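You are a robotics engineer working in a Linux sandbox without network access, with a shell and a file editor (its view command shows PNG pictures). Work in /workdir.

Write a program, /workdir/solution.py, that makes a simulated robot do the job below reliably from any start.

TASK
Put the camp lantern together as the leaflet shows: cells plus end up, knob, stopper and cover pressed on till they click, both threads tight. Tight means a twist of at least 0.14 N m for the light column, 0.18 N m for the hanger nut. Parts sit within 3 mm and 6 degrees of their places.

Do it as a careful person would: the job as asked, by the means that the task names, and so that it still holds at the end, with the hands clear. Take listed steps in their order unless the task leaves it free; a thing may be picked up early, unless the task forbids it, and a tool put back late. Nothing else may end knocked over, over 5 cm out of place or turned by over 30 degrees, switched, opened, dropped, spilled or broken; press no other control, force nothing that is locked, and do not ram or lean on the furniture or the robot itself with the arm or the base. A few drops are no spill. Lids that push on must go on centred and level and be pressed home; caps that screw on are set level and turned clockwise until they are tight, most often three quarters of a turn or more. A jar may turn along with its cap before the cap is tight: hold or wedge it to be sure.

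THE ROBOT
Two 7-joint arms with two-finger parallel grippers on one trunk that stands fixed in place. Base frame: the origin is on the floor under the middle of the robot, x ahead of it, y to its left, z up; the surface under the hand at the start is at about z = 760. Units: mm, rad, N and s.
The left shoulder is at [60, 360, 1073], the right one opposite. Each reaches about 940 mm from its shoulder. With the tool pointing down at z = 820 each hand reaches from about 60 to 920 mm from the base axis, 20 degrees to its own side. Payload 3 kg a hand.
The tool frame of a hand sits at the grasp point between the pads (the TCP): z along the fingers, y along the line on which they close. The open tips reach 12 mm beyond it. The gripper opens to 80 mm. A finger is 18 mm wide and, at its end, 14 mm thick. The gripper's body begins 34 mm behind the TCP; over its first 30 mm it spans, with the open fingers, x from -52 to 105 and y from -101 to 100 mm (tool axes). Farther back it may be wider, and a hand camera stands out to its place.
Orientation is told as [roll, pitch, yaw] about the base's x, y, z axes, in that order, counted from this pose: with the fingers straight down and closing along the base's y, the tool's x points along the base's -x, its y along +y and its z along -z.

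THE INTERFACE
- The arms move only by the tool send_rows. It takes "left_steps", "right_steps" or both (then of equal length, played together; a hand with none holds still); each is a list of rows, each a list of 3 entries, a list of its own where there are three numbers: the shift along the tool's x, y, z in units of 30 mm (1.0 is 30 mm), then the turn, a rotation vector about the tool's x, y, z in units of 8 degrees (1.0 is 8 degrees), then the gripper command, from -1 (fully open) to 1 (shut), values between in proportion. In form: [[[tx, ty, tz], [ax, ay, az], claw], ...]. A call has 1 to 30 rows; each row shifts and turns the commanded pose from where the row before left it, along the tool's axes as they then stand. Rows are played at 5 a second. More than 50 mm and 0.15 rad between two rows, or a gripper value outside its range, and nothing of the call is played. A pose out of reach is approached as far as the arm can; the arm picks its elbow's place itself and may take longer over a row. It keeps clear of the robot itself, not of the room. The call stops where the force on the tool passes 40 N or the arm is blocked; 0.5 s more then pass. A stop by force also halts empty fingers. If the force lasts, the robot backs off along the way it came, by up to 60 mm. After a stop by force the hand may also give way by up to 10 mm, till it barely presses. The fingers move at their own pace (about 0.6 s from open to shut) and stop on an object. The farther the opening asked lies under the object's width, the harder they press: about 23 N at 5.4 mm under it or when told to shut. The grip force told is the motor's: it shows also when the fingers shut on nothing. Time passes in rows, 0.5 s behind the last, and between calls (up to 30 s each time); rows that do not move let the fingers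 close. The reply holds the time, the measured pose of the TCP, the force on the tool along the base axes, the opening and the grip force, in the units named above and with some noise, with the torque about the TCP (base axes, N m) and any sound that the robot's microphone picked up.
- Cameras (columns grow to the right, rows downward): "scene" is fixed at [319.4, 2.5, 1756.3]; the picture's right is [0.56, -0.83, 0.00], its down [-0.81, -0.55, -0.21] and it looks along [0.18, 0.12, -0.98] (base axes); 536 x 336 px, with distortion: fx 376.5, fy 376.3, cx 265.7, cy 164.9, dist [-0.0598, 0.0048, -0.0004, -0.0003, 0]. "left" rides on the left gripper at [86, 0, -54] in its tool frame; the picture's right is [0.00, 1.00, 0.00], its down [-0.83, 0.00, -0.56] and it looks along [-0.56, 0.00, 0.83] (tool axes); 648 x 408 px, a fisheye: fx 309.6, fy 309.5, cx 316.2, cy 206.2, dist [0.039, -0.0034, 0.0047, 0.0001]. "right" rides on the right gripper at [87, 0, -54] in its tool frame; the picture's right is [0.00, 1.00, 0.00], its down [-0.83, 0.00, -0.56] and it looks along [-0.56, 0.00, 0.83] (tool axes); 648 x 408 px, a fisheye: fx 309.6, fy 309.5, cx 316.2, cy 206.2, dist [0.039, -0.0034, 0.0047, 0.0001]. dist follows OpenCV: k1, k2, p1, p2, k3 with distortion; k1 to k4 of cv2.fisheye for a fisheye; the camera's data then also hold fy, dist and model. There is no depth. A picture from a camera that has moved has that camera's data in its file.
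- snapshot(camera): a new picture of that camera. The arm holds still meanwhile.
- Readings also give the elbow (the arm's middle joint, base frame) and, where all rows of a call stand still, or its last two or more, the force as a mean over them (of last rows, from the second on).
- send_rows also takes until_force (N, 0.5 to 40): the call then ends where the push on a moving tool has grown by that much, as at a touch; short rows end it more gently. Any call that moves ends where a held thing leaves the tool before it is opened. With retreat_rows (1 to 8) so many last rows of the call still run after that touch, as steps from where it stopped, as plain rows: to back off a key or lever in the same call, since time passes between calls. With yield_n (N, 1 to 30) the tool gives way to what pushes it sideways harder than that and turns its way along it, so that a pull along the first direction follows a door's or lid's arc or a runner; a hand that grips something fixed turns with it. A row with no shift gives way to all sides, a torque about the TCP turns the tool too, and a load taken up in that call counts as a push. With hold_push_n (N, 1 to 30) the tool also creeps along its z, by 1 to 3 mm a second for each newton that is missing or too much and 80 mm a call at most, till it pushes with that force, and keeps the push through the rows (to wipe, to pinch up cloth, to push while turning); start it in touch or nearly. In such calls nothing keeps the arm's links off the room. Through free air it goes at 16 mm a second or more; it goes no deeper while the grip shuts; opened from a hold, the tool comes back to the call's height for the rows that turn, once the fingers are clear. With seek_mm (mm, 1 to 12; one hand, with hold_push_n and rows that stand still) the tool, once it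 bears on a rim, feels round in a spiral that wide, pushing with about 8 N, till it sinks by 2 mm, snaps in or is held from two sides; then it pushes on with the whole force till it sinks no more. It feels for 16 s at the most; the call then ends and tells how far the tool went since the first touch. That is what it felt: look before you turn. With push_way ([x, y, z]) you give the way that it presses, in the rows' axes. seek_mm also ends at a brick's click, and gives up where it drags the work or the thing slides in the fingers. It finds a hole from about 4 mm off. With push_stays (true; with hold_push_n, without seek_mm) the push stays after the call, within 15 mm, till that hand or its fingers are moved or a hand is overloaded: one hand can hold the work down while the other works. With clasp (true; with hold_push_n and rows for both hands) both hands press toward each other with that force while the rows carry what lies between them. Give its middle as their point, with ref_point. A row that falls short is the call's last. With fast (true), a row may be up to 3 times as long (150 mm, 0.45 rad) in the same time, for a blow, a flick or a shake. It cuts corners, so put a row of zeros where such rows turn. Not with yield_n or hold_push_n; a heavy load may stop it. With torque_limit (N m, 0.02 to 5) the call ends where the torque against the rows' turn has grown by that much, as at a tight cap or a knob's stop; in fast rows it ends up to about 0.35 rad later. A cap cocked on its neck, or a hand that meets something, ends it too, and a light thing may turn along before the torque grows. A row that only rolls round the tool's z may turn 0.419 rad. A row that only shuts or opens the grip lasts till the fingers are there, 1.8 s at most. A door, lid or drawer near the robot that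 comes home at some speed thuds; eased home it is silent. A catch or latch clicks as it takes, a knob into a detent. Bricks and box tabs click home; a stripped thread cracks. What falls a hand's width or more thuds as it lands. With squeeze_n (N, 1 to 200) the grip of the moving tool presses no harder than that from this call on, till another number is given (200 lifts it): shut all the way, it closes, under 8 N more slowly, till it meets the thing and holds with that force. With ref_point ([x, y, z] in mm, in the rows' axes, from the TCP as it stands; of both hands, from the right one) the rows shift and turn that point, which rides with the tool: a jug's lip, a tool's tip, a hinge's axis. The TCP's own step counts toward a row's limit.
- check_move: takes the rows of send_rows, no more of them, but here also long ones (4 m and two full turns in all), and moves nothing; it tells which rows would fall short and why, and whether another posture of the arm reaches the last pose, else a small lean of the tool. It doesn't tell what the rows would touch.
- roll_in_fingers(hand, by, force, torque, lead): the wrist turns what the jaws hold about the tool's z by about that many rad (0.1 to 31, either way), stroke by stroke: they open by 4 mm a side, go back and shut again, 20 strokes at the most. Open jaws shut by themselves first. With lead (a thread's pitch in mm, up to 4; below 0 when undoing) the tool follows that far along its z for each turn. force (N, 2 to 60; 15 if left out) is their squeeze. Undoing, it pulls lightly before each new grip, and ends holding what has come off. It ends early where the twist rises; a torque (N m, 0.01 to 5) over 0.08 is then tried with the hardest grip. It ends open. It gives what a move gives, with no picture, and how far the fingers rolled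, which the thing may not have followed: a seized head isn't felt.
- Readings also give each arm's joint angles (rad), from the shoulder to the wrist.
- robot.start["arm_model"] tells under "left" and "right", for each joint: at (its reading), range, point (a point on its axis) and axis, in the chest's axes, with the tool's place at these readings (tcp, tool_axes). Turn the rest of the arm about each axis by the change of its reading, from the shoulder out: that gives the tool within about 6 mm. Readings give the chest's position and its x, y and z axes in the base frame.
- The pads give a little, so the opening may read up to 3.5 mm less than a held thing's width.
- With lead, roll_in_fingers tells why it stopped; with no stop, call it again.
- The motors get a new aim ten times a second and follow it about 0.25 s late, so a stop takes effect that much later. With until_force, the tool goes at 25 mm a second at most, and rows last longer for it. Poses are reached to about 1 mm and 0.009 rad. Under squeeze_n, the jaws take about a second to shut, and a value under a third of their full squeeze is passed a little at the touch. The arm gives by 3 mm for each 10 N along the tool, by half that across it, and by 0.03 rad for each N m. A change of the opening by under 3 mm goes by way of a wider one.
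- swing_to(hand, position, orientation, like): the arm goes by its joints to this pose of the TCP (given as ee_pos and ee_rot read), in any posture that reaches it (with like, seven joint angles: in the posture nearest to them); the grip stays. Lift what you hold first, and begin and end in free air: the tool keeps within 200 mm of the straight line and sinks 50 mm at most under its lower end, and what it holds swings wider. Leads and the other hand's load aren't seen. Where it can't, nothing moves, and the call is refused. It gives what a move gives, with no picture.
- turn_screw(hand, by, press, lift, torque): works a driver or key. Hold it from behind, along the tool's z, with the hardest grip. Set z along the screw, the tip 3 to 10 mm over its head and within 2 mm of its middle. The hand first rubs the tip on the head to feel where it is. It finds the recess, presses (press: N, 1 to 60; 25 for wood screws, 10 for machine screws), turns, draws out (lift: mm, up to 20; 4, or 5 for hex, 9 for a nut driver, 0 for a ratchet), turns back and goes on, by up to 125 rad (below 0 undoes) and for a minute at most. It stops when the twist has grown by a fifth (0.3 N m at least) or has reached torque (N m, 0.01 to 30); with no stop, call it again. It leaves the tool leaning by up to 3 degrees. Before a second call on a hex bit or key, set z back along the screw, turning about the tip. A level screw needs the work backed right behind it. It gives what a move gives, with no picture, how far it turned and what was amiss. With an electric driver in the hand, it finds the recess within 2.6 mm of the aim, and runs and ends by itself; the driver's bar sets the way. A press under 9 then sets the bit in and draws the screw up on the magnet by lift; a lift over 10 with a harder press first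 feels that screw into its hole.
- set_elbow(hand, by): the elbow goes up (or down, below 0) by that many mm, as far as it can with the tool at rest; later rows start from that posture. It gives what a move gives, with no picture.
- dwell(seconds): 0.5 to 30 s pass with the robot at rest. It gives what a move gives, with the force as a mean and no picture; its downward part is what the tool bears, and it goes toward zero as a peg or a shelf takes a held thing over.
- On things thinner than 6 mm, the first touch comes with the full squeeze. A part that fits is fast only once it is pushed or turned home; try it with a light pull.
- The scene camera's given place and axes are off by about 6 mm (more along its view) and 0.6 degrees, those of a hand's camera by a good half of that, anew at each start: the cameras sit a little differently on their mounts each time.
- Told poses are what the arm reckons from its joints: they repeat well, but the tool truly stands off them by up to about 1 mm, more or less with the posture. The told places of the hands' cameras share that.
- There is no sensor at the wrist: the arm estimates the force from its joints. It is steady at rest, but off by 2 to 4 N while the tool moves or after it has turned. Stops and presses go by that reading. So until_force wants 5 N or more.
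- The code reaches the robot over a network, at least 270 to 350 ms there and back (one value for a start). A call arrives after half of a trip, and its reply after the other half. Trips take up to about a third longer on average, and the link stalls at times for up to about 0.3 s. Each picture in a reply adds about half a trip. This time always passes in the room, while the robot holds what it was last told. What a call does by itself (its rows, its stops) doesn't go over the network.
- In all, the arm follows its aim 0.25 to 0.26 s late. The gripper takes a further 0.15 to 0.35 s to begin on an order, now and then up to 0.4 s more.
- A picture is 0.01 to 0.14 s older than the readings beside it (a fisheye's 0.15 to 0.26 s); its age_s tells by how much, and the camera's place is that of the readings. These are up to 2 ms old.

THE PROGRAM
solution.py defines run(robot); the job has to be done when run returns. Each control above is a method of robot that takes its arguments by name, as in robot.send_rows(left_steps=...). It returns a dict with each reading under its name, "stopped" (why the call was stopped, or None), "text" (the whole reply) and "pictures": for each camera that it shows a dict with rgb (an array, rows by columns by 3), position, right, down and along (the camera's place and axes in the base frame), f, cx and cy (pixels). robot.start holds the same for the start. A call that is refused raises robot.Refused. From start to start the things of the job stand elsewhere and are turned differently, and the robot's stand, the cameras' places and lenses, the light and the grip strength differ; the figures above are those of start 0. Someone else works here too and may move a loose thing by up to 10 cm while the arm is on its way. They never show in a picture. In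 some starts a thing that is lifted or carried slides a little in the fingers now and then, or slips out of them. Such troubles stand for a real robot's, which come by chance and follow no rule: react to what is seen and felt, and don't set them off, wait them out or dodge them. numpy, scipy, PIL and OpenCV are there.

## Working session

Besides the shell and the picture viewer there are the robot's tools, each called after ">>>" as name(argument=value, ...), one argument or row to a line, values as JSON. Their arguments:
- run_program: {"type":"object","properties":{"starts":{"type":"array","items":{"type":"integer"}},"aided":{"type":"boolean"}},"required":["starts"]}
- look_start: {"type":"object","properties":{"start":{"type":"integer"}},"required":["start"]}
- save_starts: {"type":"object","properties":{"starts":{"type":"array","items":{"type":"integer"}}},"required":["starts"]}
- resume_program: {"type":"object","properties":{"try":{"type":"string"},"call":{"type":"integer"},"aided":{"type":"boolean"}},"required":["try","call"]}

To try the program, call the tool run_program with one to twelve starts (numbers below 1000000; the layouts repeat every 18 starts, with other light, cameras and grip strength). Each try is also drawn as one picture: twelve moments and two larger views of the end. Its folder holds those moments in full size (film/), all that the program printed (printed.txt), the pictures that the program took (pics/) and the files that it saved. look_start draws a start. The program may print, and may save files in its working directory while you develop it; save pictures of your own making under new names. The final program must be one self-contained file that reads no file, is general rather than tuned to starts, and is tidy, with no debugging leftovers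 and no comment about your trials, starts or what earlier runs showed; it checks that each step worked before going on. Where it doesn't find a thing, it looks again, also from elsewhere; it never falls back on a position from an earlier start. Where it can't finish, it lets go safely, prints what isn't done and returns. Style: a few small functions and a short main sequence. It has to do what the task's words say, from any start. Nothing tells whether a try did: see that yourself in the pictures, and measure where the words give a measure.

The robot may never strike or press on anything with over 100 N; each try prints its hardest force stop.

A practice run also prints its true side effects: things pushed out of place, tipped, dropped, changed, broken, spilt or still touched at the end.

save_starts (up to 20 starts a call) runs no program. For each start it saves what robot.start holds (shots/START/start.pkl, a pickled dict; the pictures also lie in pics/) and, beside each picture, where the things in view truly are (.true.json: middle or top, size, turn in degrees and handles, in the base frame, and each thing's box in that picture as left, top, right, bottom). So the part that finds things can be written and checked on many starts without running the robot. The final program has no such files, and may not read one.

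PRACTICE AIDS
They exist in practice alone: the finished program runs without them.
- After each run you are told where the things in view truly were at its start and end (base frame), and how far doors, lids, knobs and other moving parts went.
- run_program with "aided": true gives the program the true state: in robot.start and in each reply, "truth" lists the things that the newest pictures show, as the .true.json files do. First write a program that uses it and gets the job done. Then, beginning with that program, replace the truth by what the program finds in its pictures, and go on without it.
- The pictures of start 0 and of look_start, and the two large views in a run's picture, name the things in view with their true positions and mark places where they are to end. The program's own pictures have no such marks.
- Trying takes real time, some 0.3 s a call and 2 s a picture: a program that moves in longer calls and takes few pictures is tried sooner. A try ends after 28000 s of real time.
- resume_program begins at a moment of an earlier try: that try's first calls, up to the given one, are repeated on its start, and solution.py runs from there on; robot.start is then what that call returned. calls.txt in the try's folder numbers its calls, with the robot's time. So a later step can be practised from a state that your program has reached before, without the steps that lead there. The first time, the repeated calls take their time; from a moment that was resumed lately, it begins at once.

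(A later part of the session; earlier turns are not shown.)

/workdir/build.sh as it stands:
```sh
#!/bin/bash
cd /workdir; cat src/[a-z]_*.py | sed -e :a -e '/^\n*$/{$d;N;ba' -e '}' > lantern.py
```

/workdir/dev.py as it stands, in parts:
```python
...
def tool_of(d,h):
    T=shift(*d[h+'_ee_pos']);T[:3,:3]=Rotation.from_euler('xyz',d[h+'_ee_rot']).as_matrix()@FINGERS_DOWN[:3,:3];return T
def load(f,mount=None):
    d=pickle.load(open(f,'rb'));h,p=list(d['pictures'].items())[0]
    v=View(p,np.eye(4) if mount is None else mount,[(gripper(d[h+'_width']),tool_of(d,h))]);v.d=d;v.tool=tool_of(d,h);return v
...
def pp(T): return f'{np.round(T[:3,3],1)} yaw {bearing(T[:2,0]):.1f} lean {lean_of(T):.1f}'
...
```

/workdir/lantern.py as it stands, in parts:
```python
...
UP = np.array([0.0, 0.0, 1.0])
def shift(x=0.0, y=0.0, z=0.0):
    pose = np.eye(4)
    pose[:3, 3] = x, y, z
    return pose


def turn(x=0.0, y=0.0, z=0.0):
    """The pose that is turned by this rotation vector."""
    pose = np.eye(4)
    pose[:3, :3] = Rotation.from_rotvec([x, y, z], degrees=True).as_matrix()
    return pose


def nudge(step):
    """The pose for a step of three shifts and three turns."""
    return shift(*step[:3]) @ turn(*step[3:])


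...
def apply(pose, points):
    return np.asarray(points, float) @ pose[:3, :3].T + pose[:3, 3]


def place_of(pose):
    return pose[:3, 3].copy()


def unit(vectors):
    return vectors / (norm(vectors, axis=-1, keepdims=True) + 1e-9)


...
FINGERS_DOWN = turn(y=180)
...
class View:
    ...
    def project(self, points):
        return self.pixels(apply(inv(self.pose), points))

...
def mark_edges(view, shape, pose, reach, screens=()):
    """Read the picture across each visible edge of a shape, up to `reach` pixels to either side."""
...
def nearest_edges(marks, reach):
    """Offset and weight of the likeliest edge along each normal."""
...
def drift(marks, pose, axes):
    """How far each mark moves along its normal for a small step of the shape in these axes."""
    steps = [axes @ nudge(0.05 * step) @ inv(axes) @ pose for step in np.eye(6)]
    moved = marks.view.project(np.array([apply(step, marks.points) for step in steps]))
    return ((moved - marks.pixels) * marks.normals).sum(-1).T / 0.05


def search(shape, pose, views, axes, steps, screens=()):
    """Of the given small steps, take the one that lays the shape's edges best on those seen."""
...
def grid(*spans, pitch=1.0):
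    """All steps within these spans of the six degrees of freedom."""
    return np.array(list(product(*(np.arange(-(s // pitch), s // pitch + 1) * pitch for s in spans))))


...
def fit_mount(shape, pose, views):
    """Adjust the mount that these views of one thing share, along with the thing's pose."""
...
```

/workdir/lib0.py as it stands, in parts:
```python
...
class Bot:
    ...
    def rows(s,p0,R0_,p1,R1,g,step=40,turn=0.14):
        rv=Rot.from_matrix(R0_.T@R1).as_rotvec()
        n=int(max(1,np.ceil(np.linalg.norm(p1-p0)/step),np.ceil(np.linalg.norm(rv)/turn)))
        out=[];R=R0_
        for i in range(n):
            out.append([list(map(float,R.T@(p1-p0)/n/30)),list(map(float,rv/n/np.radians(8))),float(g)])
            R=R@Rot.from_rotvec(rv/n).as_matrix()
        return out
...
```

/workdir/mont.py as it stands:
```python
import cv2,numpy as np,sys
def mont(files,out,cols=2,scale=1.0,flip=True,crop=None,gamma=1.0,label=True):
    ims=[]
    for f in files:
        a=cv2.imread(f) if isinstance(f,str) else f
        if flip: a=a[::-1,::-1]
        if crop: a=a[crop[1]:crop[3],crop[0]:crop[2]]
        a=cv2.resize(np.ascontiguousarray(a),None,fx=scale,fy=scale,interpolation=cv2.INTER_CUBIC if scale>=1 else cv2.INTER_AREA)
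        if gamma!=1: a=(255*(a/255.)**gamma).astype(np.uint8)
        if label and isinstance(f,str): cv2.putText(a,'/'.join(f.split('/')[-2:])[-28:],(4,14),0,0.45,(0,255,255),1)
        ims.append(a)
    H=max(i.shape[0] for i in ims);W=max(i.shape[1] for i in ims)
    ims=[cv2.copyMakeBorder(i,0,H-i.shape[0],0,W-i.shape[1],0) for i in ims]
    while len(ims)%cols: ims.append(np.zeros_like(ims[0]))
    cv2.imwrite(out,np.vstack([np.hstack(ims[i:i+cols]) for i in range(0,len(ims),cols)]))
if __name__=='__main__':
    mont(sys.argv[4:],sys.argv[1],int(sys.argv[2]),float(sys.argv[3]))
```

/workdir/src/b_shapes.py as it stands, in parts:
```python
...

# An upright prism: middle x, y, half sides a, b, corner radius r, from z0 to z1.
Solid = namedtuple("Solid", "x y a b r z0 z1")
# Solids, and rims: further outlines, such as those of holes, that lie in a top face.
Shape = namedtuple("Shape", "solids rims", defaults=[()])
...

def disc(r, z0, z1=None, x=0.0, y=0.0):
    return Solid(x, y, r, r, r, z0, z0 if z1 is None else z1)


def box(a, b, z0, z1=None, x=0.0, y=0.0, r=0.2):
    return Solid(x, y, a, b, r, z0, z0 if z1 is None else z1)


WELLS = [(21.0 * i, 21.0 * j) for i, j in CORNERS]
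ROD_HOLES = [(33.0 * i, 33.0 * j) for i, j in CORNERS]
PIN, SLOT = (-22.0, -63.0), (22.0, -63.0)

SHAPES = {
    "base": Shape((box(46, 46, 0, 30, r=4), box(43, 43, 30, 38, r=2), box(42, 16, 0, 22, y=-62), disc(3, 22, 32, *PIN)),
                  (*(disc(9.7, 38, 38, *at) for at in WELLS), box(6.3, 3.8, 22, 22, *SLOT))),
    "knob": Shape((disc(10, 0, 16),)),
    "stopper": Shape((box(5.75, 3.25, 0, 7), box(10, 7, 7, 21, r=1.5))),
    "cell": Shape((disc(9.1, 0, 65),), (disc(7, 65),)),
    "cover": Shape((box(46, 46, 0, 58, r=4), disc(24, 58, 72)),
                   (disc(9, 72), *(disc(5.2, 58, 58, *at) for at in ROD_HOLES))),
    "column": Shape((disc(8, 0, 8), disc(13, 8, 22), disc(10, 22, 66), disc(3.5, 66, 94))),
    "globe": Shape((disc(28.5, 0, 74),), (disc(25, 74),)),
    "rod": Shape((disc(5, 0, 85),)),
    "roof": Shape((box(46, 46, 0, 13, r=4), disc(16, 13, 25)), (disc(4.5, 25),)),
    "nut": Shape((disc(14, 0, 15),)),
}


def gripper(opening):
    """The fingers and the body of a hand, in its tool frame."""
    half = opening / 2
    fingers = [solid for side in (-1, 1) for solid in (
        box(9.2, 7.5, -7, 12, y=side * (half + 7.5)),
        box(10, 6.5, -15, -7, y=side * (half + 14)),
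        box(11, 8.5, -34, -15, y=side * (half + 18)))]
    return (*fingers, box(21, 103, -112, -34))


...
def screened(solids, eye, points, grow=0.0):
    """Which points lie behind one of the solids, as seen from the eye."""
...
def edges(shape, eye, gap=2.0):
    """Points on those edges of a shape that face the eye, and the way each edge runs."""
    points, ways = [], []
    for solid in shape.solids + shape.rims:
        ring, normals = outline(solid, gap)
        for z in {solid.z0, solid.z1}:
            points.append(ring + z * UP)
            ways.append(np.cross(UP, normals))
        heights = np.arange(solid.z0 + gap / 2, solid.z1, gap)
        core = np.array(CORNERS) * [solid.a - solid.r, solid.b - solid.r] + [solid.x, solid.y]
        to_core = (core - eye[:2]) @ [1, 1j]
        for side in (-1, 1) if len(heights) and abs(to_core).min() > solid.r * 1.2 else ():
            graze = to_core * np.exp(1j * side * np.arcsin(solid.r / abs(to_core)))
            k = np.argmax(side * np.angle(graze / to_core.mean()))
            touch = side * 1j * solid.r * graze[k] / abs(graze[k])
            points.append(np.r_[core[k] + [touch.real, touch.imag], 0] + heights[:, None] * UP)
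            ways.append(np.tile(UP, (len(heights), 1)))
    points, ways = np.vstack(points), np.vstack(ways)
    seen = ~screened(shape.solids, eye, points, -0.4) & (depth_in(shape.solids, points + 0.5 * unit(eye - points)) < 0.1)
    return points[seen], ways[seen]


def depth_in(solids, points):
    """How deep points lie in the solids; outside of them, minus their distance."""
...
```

View /workdir/v/a.png

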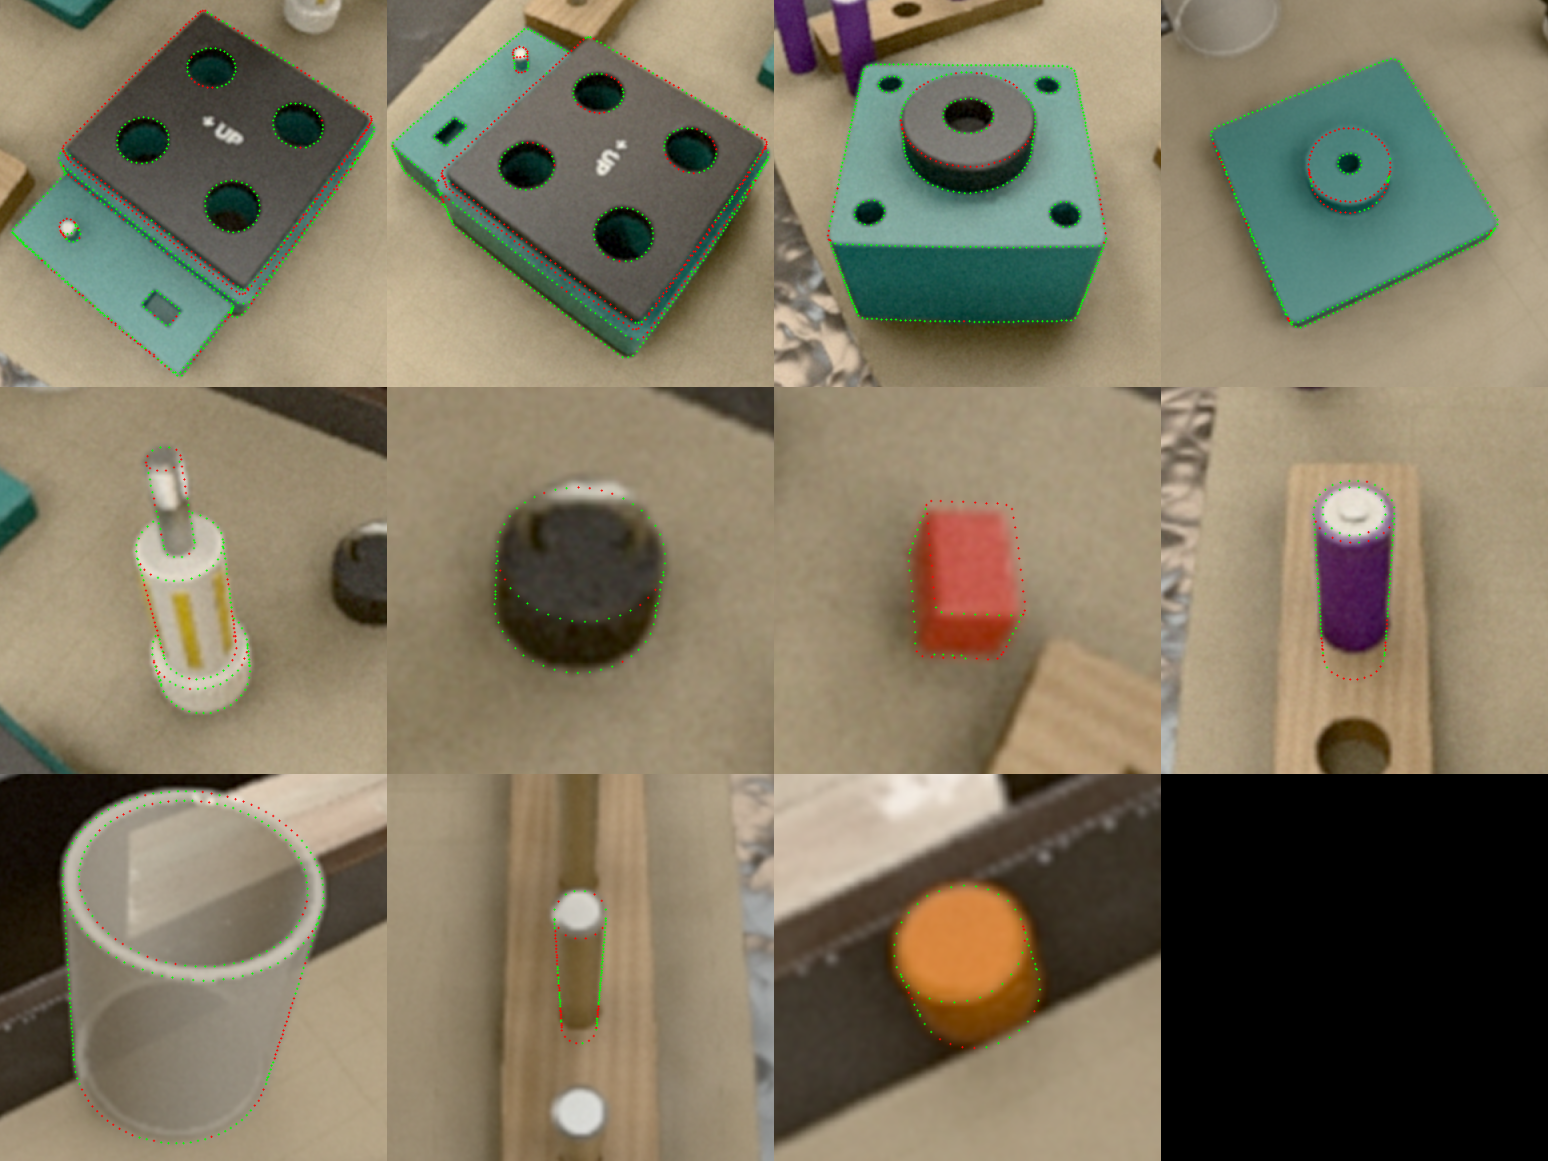

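```bash
cd /workdir; python3 - <<'EOF'
s=open('src/b_shapes.py').read()
s=s.replace('''# An upright prism: middle x, y, half sides a, b, corner radius r, from z0 to z1.
Solid = namedtuple("Solid", "x y a b r z0 z1")''','''# An upright prism: middle x, y, half sides a, b, corner radius r, from z0 to z1, edges rounded by e.
Solid = namedtuple("Solid", "x y a b r z0 z1 e")''')
s=s.replace('''def disc(r, z0, z1=None, x=0.0, y=0.0):
    return Solid(x, y, r, r, r, z0, z0 if z1 is None else z1)''','''def disc(r, z0, z1=None, x=0.0, y=0.0, e=0.0):
    return Solid(x, y, r, r, r, z0, z0 if z1 is None else z1, e)''')
s=s.replace('''def box(a, b, z0, z1=None, x=0.0, y=0.0, r=0.2):
    return Solid(x, y, a, b, r, z0, z0 if z1 is None else z1)''','''def box(a, b, z0, z1=None, x=0.0, y=0.0, r=0.2, e=0.0):
    return Solid(x, y, a, b, r, z0, z0 if z1 is None else z1, e)''')
s=s.replace('''        for z in {solid.z0, solid.z1}:
            points.append(ring + z * UP)
            ways.append(np.cross(UP, normals))
''','''        for z, side in {solid.z0: -1, solid.z1: 1}.items():
            sight = eye - ring - z * UP
            out, over = (sight * normals).sum(1), side * sight[:, 2]
            slant = np.where(out * over < 0, np.arctan2(abs(out), abs(over)), np.pi / 4)[:, None]
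            inset = (1 - np.cos(slant)) * normals + (1 - np.sin(slant)) * side * UP
            facing = (out > 0) | (over > 0)
            points.append((ring + z * UP - solid.e * inset)[facing])
            ways.append(np.cross(UP, normals)[facing])
''')
s=s.replace('''    seen = ~screened(shape.solids, eye, points, -0.4) & (depth_in(shape.solids, points + 0.5 * unit(eye - points)) < 0.1)
    return points[seen], ways[seen]''','''    seen = ~screened(shape.solids, eye, points, -0.4 - max(solid.e for solid in shape.solids) / 2)
    return points[seen], ways[seen]''')
open('src/b_shapes.py','w').write(s)
EOF
./build.sh
cat >> dev.py <<'EOF'
from scipy.spatial import cKDTree
def fitdims(make,p0,sets,free_mount=False,prior=2.0,iters=6):
    """sets: list of [pose, views, spread]; make(**p)->Shape"""
    p=dict(p0);keys=list(p)
    for it in range(iters):
        S=make(**p);rows=[];n=len(keys)+6*len(sets);reach=3 if it<2 else 2
        for k,(T,vs,sp) in enumerate(sets):
            for v in vs:
                m=mark_edges(v,S,T,reach)
                if not len(m.points): continue
                J=np.zeros((len(m.points),n));J[:,len(keys)+6*k:len(keys)+6*k+6]=drift(m,T,T);eye=apply(inv(T),place_of(v.pose))
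                for j,key in enumerate(keys):
                    q=dict(p);q[key]+=.05;P,W=edges(make(**q),eye);d,i=cKDTree(np.c_[P,abs(W)*3]).query(np.c_[m.points,abs(edges(S,eye)[1][cKDTree(edges(S,eye)[0]).query(m.points)[1]])*3])
                    J[:,j]=np.where(d<.12,((v.project(apply(T,P[i]))-m.pixels)*m.normals).sum(1)/.05,0)
                rows.append((J,*nearest_edges(m,reach)))
        J=np.vstack([r[0] for r in rows]);o=np.hstack([r[1] for r in rows]);w=np.hstack([r[2] for r in rows])
        K=np.diag(1/np.square([prior]*len(keys)+[x for s in sets for x in s[2]]));st=np.zeros(n)
        away=np.r_[[p[k]-p0[k] for k in keys],np.zeros(n-len(keys))]
        for _ in range(6):
            t=.5*w/(1+((o-J@st)/.5)**2);A=J.T*t@J+K;st=np.linalg.solve(A,J.T*t@o-K@away)
        for j,key in enumerate(keys): p[key]+=st[j]
        for k,s in enumerate(sets): s[0]=s[0]@nudge(st[len(keys)+6*k:][:6])
    sd=np.sqrt(np.diag(np.linalg.inv(A)))
    print('  ',' '.join(f'{k}={p[k]:.2f}({sd[j]:.1f})' for j,k in enumerate(keys)),'| med res %.2f'%np.median(abs(o-J@st)[w>.5]),[pp(s[0]) for s in sets][:2])
    return make(**p)
EOF
cat > m5.py <<'EOF'
from dev import *
d='runs/005_start0/';e='runs/007_start0/'
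ML,MR=np.eye(4),np.eye(4)
C=[load(d+f'cover{i}.pkl',ML) for i in range(4)]
TC=fit_mount(SHAPES['cover'],shift(439,353,766)@turn(z=149),C).pose
R=[load(d+f'{n}.pkl',MR) for n in ('roof0','roof1','roof2','globe0','rod2')]
TR=fit_mount(SHAPES['roof'],shift(446,-85,766)@turn(z=85),R).pose
ML[:]=nudge([.3,.7,-.6,-.04,-.08,-.13])
B=[load(d+f'{n}.pkl',ML) for n in 'base0 base1 base2 base3 base4 col0 col1 col2'.split()]
fl=[3,3,3,1,1,2]
def own(n,h,dz,spin=0):
    v=load(e+n+'_own.pkl',ML if h=='left' else MR);T=v.tool@FINGERS_DOWN@shift(0,0,dz)@turn(z=spin)
    T,_=search(SHAPES[n],T,[v],T,grid(2,2,2,0,0,0));return [T,[v],[1,1,1,.3,.3,1]]
fitdims(lambda w,zl,pw,cw,cl,cz,bot,pin,pe,be,pr,sa,sb,wr,pinr:Shape((box(w,w,bot,zl,r=4,e=be),box(pw,pw,zl,38,r=pr,e=pe),box(cw,cl,bot,cz,y=-46-cl),disc(pinr,cz,pin,*PIN)),(*(disc(wr,38,38,*a) for a in WELLS),box(sa,sb,cz,cz,*SLOT))),
  dict(w=46,zl=31,pw=42.5,cw=42,cl=16,cz=22,bot=0,pin=32,pe=.5,be=.5,pr=2,sa=6.3,sb=3.8,wr=9.7,pinr=3),[[shift(527.7,53.3,765)@turn(z=81.8),B,fl]])
fitdims(lambda w,r,bot,e1,br,bz,e2,hr,rr:Shape((box(w,w,bot,58,r=r,e=e1),disc(br,58,bz,e=e2)),(disc(hr,bz),*(disc(rr,58,58,*a) for a in ROD_HOLES))),
  dict(w=46,r=4,bot=0,e1=.5,br=24.3,bz=72,e2=.7,hr=9,rr=5.2),[[TC,C,fl],own('cover','left',-74.1)])
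fitdims(lambda w,r,bot,top,e1,br,e2,hr:Shape((box(w,w,bot,top,r=r,e=e1),disc(br,top,25,e=e2)),(disc(hr,25),)),dict(w=46,r=4,bot=0,top=13,e1=.5,br=16.5,e2=.5,hr=4.3),[[TR,R,fl],[TR,[load(e+'roof_pre.pkl',MR)],fl]])
V=[load(d+f'col{i}.pkl',ML) for i in range(3)]
def side(n,h,dz,spin=0):
    out=[]
    for s in ('side','side2'):
        v=load(e+f'{n}_{s}.pkl',MR if h=='left' else ML);T=tool_of(v.d,h);v.screens=[*v.screens,(gripper(v.d[h+'_width']),T)];T=T@FINGERS_DOWN@shift(0,0,dz)@turn(z=spin)
        T,_=search(SHAPES[n],T,[v],T,grid(2,2,2,0,0,0));out.append([T,[v],[1,1,1,.5,.5,1]])
    return out
fitdims(lambda r0,z1,r1,z2,r2,z3,r3,z4,e1,z0:Shape((disc(r0,z0,z1),disc(r1,z1,z2,e=e1),disc(r2,z2,z3),disc(r3,z3,z4))),dict(z0=0,r0=8,z1=8,r1=13,z2=22,r2=10,z3=66,r3=3.7,z4=94,e1=1),[[shift(431.2,52.2,765)@np.eye(4),V,[3,3,.1,.3,.3,1]],own('column','left',-59.6),*side('column','left',-59.6)])
fitdims(lambda r,z,e1:Shape((disc(r,0,z,e=e1),)),dict(r=14,z=14,e1=1),[[shift(376.6,79.8,765),V,[3,3,.3,.3,.3,1]],own('nut','left',-15.5)])
fitdims(lambda a,b,z,A,Bb,r,e1:Shape((box(a,b,0,z),box(A,Bb,z,21,r=r,e=e1))),dict(a=5.75,b=3.25,z=7,A=10,Bb=7,r=1.5,e1=1.5),[[shift(386.7,133.8,765)@turn(z=-153.8),V,[3,3,.3,.3,.3,1]],own('stopper','left',-24.3,90),*side('stopper','left',-24.3,90)])
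fitdims(lambda r,z,e1,rim:Shape((disc(r,0,z,e=e1),),(disc(rim,z),)),dict(r=9.1,z=65,e1=.5,rim=7.2),[[shift(*p,765),[load(d+f'cell{i}.pkl',ML) for i in range(3)],[3,3,.2,.3,.3,1]] for p in ((590.5,381.3),(551.5,356.3))])
G=[load(d+f'globe{i}.pkl',MR) for i in range(3)]
fitdims(lambda r,z,rim:Shape((disc(r,0,z),),(disc(rim,z),)),dict(r=28.5,z=74,rim=25.3),[[shift(328.8,-89.8,766),G,[3,3,.2,.3,.3,1]],own('globe','right',-56)])
fitdims(lambda r,z,e1:Shape((disc(r,0,z,e=e1),)),dict(r=10,z=16,e1=.5),[[shift(309.4,-158.1,760),G,[3,3,.2,.3,.3,1]]])
fitdims(lambda r,z,e1:Shape((disc(r,0,z,e=e1),)),dict(r=5,z=85,e1=1),[own('rod','right',-70.4),*side('rod','right',-70.4)])
EOF
python3 m5.py
```

```text
   w=45.94(0.1) zl=29.91(0.2) pw=42.15(0.1) cw=42.09(0.1) cl=16.00(0.0) cz=21.68(0.2) bot=-0.19(0.3) pin=30.57(0.3) pe=1.01(0.3) be=-0.97(0.2) pr=2.26(0.3) sa=6.39(0.2) sb=3.87(0.1) wr=9.73(0.0) pinr=2.54(0.1) | med res 0.28 ['[527.9  53.3 765.2] yaw 81.8 lean 0.1']
   w=46.04(0.1) r=4.50(0.3) bot=-0.53(0.4) e1=0.74(0.3) br=24.45(0.1) bz=71.52(0.2) e2=1.02(0.3) hr=9.05(0.1) rr=5.17(0.1) | med res 0.22 ['[438.6 352.1 765.6] yaw 149.1 lean 0.1', '[448.9  59.  956.3] yaw 0.2 lean 0.6']
   w=45.95(0.1) r=4.31(0.3) bot=0.37(0.4) top=12.56(0.2) e1=0.12(0.4) br=16.67(0.1) e2=0.30(0.5) hr=4.38(0.1) | med res 0.24 ['[446.4 -84.9 766.2] yaw 84.7 lean 0.3', '[445.9 -85.7 767.2] yaw 84.4 lean 0.6']
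   z0=-0.26(0.5) r0=8.15(0.3) z1=7.15(0.4) r1=13.33(0.1) z2=21.88(0.3) r2=10.11(0.1) z3=65.85(0.3) r3=3.80(0.1) z4=93.39(0.4) e1=1.93(0.5) | med res 0.33 ['[431.7  52.3 765. ] yaw -0.0 lean 0.2', '[449.5  57.4 970.8] yaw -0.0 lean 0.6']
   r=14.01(0.1) z=14.84(0.5) e1=0.87(0.7) | med res 0.22 ['[376.6  79.5 765.1] yaw -0.0 lean 0.0', '[ 452.    57.9 1013.5] yaw 0.3 lean 0.1']
   a=5.81(0.2) b=2.64(0.3) z=7.54(0.3) A=9.82(0.2) Bb=6.98(0.2) r=2.28(0.6) e1=1.66(0.6) | med res 0.29 ['[386.6 133.7 765. ] yaw -152.9 lean 0.3', '[ 447.1   58.2 1006.8] yaw 89.7 lean 0.3']
   r=9.13(0.1) z=66.08(0.3) e1=3.94(0.4) rim=7.18(0.1) | med res 0.23 ['[590.3 381.3 764.8] yaw 0.0 lean 0.3', '[551.4 356.3 765.3] yaw -0.0 lean 0.2']
   r=28.51(0.1) z=74.35(0.2) rim=25.11(0.1) | med res 0.37 ['[328.9 -90.  766.2] yaw 0.0 lean 0.2', '[450.4 -57.6 970.4] yaw 0.2 lean 1.2']
   r=10.05(0.2) z=15.58(0.5) e1=0.18(0.8) | med res 0.33 ['[ 309.4 -158.1  760.1] yaw -0.0 lean 0.2']
   r=5.04(0.1) z=84.78(0.6) e1=0.11(0.7) | med res 0.16 ['[450.8 -58.3 955.5] yaw 0.2 lean 1.1', '[450.  -61.3 955. ] yaw -89.7 lean 0.8']
```

```bash
cd /workdir
python3 - <<'EOF'
s=open('src/b_shapes.py').read()
a=s.index('SHAPES = {');b=s.index('def gripper')
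s=s[:a]+'''SHAPES = {
    "base": Shape((box(46, 46, 0, 30, r=4), box(42.2, 42.2, 30, 38, r=2.3, e=1), box(42, 16, 0, 22, y=-62),
                   disc(2.6, 22, 31, *PIN)),
                  (*(disc(9.75, 38, 38, *at) for at in WELLS), box(6.4, 3.85, 22, 22, *SLOT))),
    "knob": Shape((disc(10, 0, 16, e=0.6),)),
    "stopper": Shape((box(5.8, 3.1, 0, 7.3), box(9.9, 7, 7.3, 21, r=2, e=1.6))),
    "cell": Shape((disc(9.1, 0, 65, e=1),), (disc(7.2, 65),)),
    "cover": Shape((box(46, 46, 0, 58, r=4.5, e=0.7), disc(24.5, 58, 71.8, e=1)),
                   (disc(9, 71.8), *(disc(5.2, 58, 58, *at) for at in ROD_HOLES))),
    "column": Shape((disc(8, 0, 7.5), disc(13.3, 7.5, 22, e=1.5), disc(10, 22, 66), disc(3.8, 66, 93.5))),
    "globe": Shape((disc(28.5, 0, 74),), (disc(25.2, 74),)),
    "rod": Shape((disc(5, 0, 85, e=0.5),)),
    "roof": Shape((box(46, 46, 0, 12.7, r=4.3, e=0.3), disc(16.7, 12.7, 25, e=0.3)), (disc(4.4, 25),)),
    "nut": Shape((disc(14, 0, 15, e=0.9),)),
}


'''+s[b:]
open('src/b_shapes.py','w').write(s)
import os,glob
fs=sorted(glob.glob('runs/007_start0/*.pkl'),key=os.path.getmtime)
import pickle
t0=os.path.getmtime(fs[0])
for f in fs[:8]+fs[-1:]: print(f,round(os.path.getmtime(f)-t0,1),pickle.load(open(f,'rb'))['time'])
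print(os.path.getmtime('runs/007_start0/solution.py')-t0,os.path.getmtime('runs/007_start0/film.png')-t0)
EOF
```

```text
runs/007_start0/stopper_pre.pkl 0.0 6.4
runs/007_start0/stopper_grip.pkl 5.7 11.3
runs/007_start0/stopper_own.pkl 15.1 17.1
runs/007_start0/stopper_side.pkl 25.8 23.5
runs/007_start0/stopper_side2.pkl 32.1 27.3
runs/007_start0/stopper_below.pkl 37.1 30.1
runs/007_start0/column_pre.pkl 61.8 48.8
runs/007_start0/column_grip.pkl 71.4 53.5
runs/007_start0/rod_below.pkl 458.9 318.0
-8.32698106765747 -1798001858.1515477
```

```bash
cd /workdir && ls && cat build.sh && wc -l src/*.py && cat src/a_head.py src/b_shapes.py
```

```text
__pycache__
build.sh
dev.py
lantern.py
lib0.py
m0left.pkl
m1.py
m2.py
m3.py
m4.py
m5.py
mont.py
pics
runs
shots
solution.py
src
start0
survey.txt
v
vis0.py
#!/bin/bash
cd /workdir; cat src/[a-z]_*.py | sed -e :a -e '/^\n*$/{$d;N;ba' -e '}' > lantern.py
   77 src/a_head.py
  125 src/b_shapes.py
  135 src/c_view.py
  337 total
"""Put the camp lantern together as its leaflet shows.

The hand cameras find each part and fit a solid model to its edges. Grasps are chosen so
that the hand clears everything around, every part is measured again in the fingers above
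its place, and every step is checked by feel and by sight before the next one begins.
Lengths are in mm, angles in degrees, poses are 4 x 4 matrices in the robot's base frame.
"""
from collections import namedtuple
from functools import lru_cache
from itertools import product

import cv2
import numpy as np
from numpy.linalg import inv, norm
from scipy import ndimage
from scipy.spatial.transform import Rotation


class Trouble(Exception):
    """A step did not work out."""


# ---------------------------------------------------------------- poses

UP = np.array([0.0, 0.0, 1.0])


def shift(x=0.0, y=0.0, z=0.0):
    pose = np.eye(4)
    pose[:3, 3] = x, y, z
    return pose


def turn(x=0.0, y=0.0, z=0.0):
    """The pose that is turned by this rotation vector."""
    pose = np.eye(4)
    pose[:3, :3] = Rotation.from_rotvec([x, y, z], degrees=True).as_matrix()
    return pose


def nudge(step):
    """The pose for a step of three shifts and three turns."""
    return shift(*step[:3]) @ turn(*step[3:])


def step_of(pose):
    return np.r_[pose[:3, 3], Rotation.from_matrix(pose[:3, :3]).as_rotvec(degrees=True)]


def apply(pose, points):
    return np.asarray(points, float) @ pose[:3, :3].T + pose[:3, 3]


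def place_of(pose):
    return pose[:3, 3].copy()


def unit(vectors):
    return vectors / (norm(vectors, axis=-1, keepdims=True) + 1e-9)


def bearing(vector):
    return np.degrees(np.arctan2(vector[1], vector[0]))


def wrap(angle, period=360.0):
    return (angle + period / 2) % period - period / 2


def lean_of(pose):
    """The angle between the z axis of a pose and the vertical."""
    return np.degrees(np.arccos(np.clip(pose[2, 2], -1, 1)))


FINGERS_DOWN = turn(y=180)


# ---------------------------------------------------------------- shapes

# An upright prism: middle x, y, half sides a, b, corner radius r, from z0 to z1, edges rounded by e.
Solid = namedtuple("Solid", "x y a b r z0 z1 e")
# Solids, and rims: further outlines, such as those of holes, that lie in a top face.
Shape = namedtuple("Shape", "solids rims", defaults=[()])
CORNERS = ((1, 1), (-1, 1), (-1, -1), (1, -1))


def disc(r, z0, z1=None, x=0.0, y=0.0, e=0.0):
    return Solid(x, y, r, r, r, z0, z0 if z1 is None else z1, e)


def box(a, b, z0, z1=None, x=0.0, y=0.0, r=0.2, e=0.0):
    return Solid(x, y, a, b, r, z0, z0 if z1 is None else z1, e)


WELLS = [(21.0 * i, 21.0 * j) for i, j in CORNERS]
ROD_HOLES = [(33.0 * i, 33.0 * j) for i, j in CORNERS]
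PIN, SLOT = (-22.0, -63.0), (22.0, -63.0)

SHAPES = {
    "base": Shape((box(46, 46, 0, 30, r=4), box(42.2, 42.2, 30, 38, r=2.3, e=1), box(42, 16, 0, 22, y=-62),
                   disc(2.6, 22, 31, *PIN)),
                  (*(disc(9.75, 38, 38, *at) for at in WELLS), box(6.4, 3.85, 22, 22, *SLOT))),
    "knob": Shape((disc(10, 0, 16, e=0.6),)),
    "stopper": Shape((box(5.8, 3.1, 0, 7.3), box(9.9, 7, 7.3, 21, r=2, e=1.6))),
    "cell": Shape((disc(9.1, 0, 65, e=1),), (disc(7.2, 65),)),
    "cover": Shape((box(46, 46, 0, 58, r=4.5, e=0.7), disc(24.5, 58, 71.8, e=1)),
                   (disc(9, 71.8), *(disc(5.2, 58, 58, *at) for at in ROD_HOLES))),
    "column": Shape((disc(8, 0, 7.5), disc(13.3, 7.5, 22, e=1.5), disc(10, 22, 66), disc(3.8, 66, 93.5))),
    "globe": Shape((disc(28.5, 0, 74),), (disc(25.2, 74),)),
    "rod": Shape((disc(5, 0, 85, e=0.5),)),
    "roof": Shape((box(46, 46, 0, 12.7, r=4.3, e=0.3), disc(16.7, 12.7, 25, e=0.3)), (disc(4.4, 25),)),
    "nut": Shape((disc(14, 0, 15, e=0.9),)),
}


def gripper(opening):
    """The fingers and the body of a hand, in its tool frame."""
    half = opening / 2
    fingers = [solid for side in (-1, 1) for solid in (
        box(9.2, 7.5, -7, 12, y=side * (half + 7.5)),
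        box(10, 6.5, -15, -7, y=side * (half + 14)),
        box(11, 8.5, -34, -15, y=side * (half + 18)))]
    return (*fingers, box(21, 103, -112, -34))


CAMERAS_AND_WRIST = (box(12, 16, -86, -45, x=-43), box(21, 13, -88, -49, x=92), box(30, 6, -104, -72, x=50),
                     disc(48, -260, -104))


@lru_cache(maxsize=None)
def outline(solid, gap):
    """Points about a gap apart round the cross-section of a solid, and their outward normals."""
    core = np.array(CORNERS + CORNERS[:1]) * [solid.a - solid.r, solid.b - solid.r]
    points, angles = [], []
    for k in range(4):
        count = round(solid.r * np.pi / 2 / min(gap, 0.3 * solid.r + 0.6))
        angles += [90 * (k + (i + 0.5) / count) for i in range(count)]
        points += [core[k]] * count
        count = int(np.ceil(norm(core[k + 1] - core[k]) / gap))
        angles += [90 * (k + 1)] * count
        points += [core[k] + (core[k + 1] - core[k]) * (i + 0.5) / count for i in range(count)]
    normals = np.c_[np.cos(np.radians(angles)), np.sin(np.radians(angles)), np.zeros(len(angles))]
    return np.c_[np.array(points) + [solid.x, solid.y], normals[:, 2]] + solid.r * normals, normals


FACETS = np.r_[[[np.cos(a), np.sin(a), 0] for a in np.arange(12) * np.pi / 12], [UP]]


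def screened(solids, eye, points, grow=0.0):
    """Which points lie behind one of the solids, as seen from the eye."""
    along = (points - eye) @ FACETS.T
    along[np.abs(along) < 1e-9] = 1e-9
    hidden = np.zeros(len(points), bool)
    for s in solids:
        half = np.abs(FACETS[:, :2]) @ [s.a - s.r, s.b - s.r] + s.r + grow
        half[-1] = (s.z1 - s.z0) / 2 + grow
        middle = FACETS @ ([s.x, s.y, (s.z0 + s.z1) / 2] - eye)
        near, far = (middle - half) / along, (middle + half) / along
        enter, leave = np.minimum(near, far).max(1), np.maximum(near, far).min(1)
        hidden |= (enter < leave) & (enter < 1) & (leave > 0)
    return hidden


def edges(shape, eye, gap=2.0):
    """Points on those edges of a shape that face the eye, and the way each edge runs."""
    points, ways = [], []
    for solid in shape.solids + shape.rims:
        ring, normals = outline(solid, gap)
        for z, side in {solid.z0: -1, solid.z1: 1}.items():
            sight = eye - ring - z * UP
            out, over = (sight * normals).sum(1), side * sight[:, 2]
            slant = np.where(out * over < 0, np.arctan2(abs(out), abs(over)), np.pi / 4)[:, None]
            inset = (1 - np.cos(slant)) * normals + (1 - np.sin(slant)) * side * UP
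            facing = (out > 0) | (over > 0)
            points.append((ring + z * UP - solid.e * inset)[facing])
            ways.append(np.cross(UP, normals)[facing])
        heights = np.arange(solid.z0 + gap / 2, solid.z1, gap)
        core = np.array(CORNERS) * [solid.a - solid.r, solid.b - solid.r] + [solid.x, solid.y]
        to_core = (core - eye[:2]) @ [1, 1j]
        for side in (-1, 1) if len(heights) and abs(to_core).min() > solid.r * 1.2 else ():
            graze = to_core * np.exp(1j * side * np.arcsin(solid.r / abs(to_core)))
            k = np.argmax(side * np.angle(graze / to_core.mean()))
            touch = side * 1j * solid.r * graze[k] / abs(graze[k])
            points.append(np.r_[core[k] + [touch.real, touch.imag], 0] + heights[:, None] * UP)
            ways.append(np.tile(UP, (len(heights), 1)))
    points, ways = np.vstack(points), np.vstack(ways)
    seen = ~screened(shape.solids, eye, points, -0.4 - max(solid.e for solid in shape.solids) / 2)
    return points[seen], ways[seen]


def depth_in(solids, points):
    """How deep points lie in the solids; outside of them, minus their distance."""
    depth = np.full(points.shape[:-1], -np.inf)
    for s in solids:
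        dx, dy = np.abs(points[..., 0] - s.x) - s.a + s.r, np.abs(points[..., 1] - s.y) - s.b + s.r
        side = np.hypot(np.maximum(dx, 0), np.maximum(dy, 0)) + np.minimum(np.maximum(dx, dy), 0) - s.r
        top = np.maximum(s.z0 - points[..., 2], points[..., 2] - s.z1)
        outside = np.hypot(np.maximum(side, 0), np.maximum(top, 0)) + np.minimum(np.maximum(side, top), 0)
        depth = np.maximum(depth, -outside)
    return depth
```

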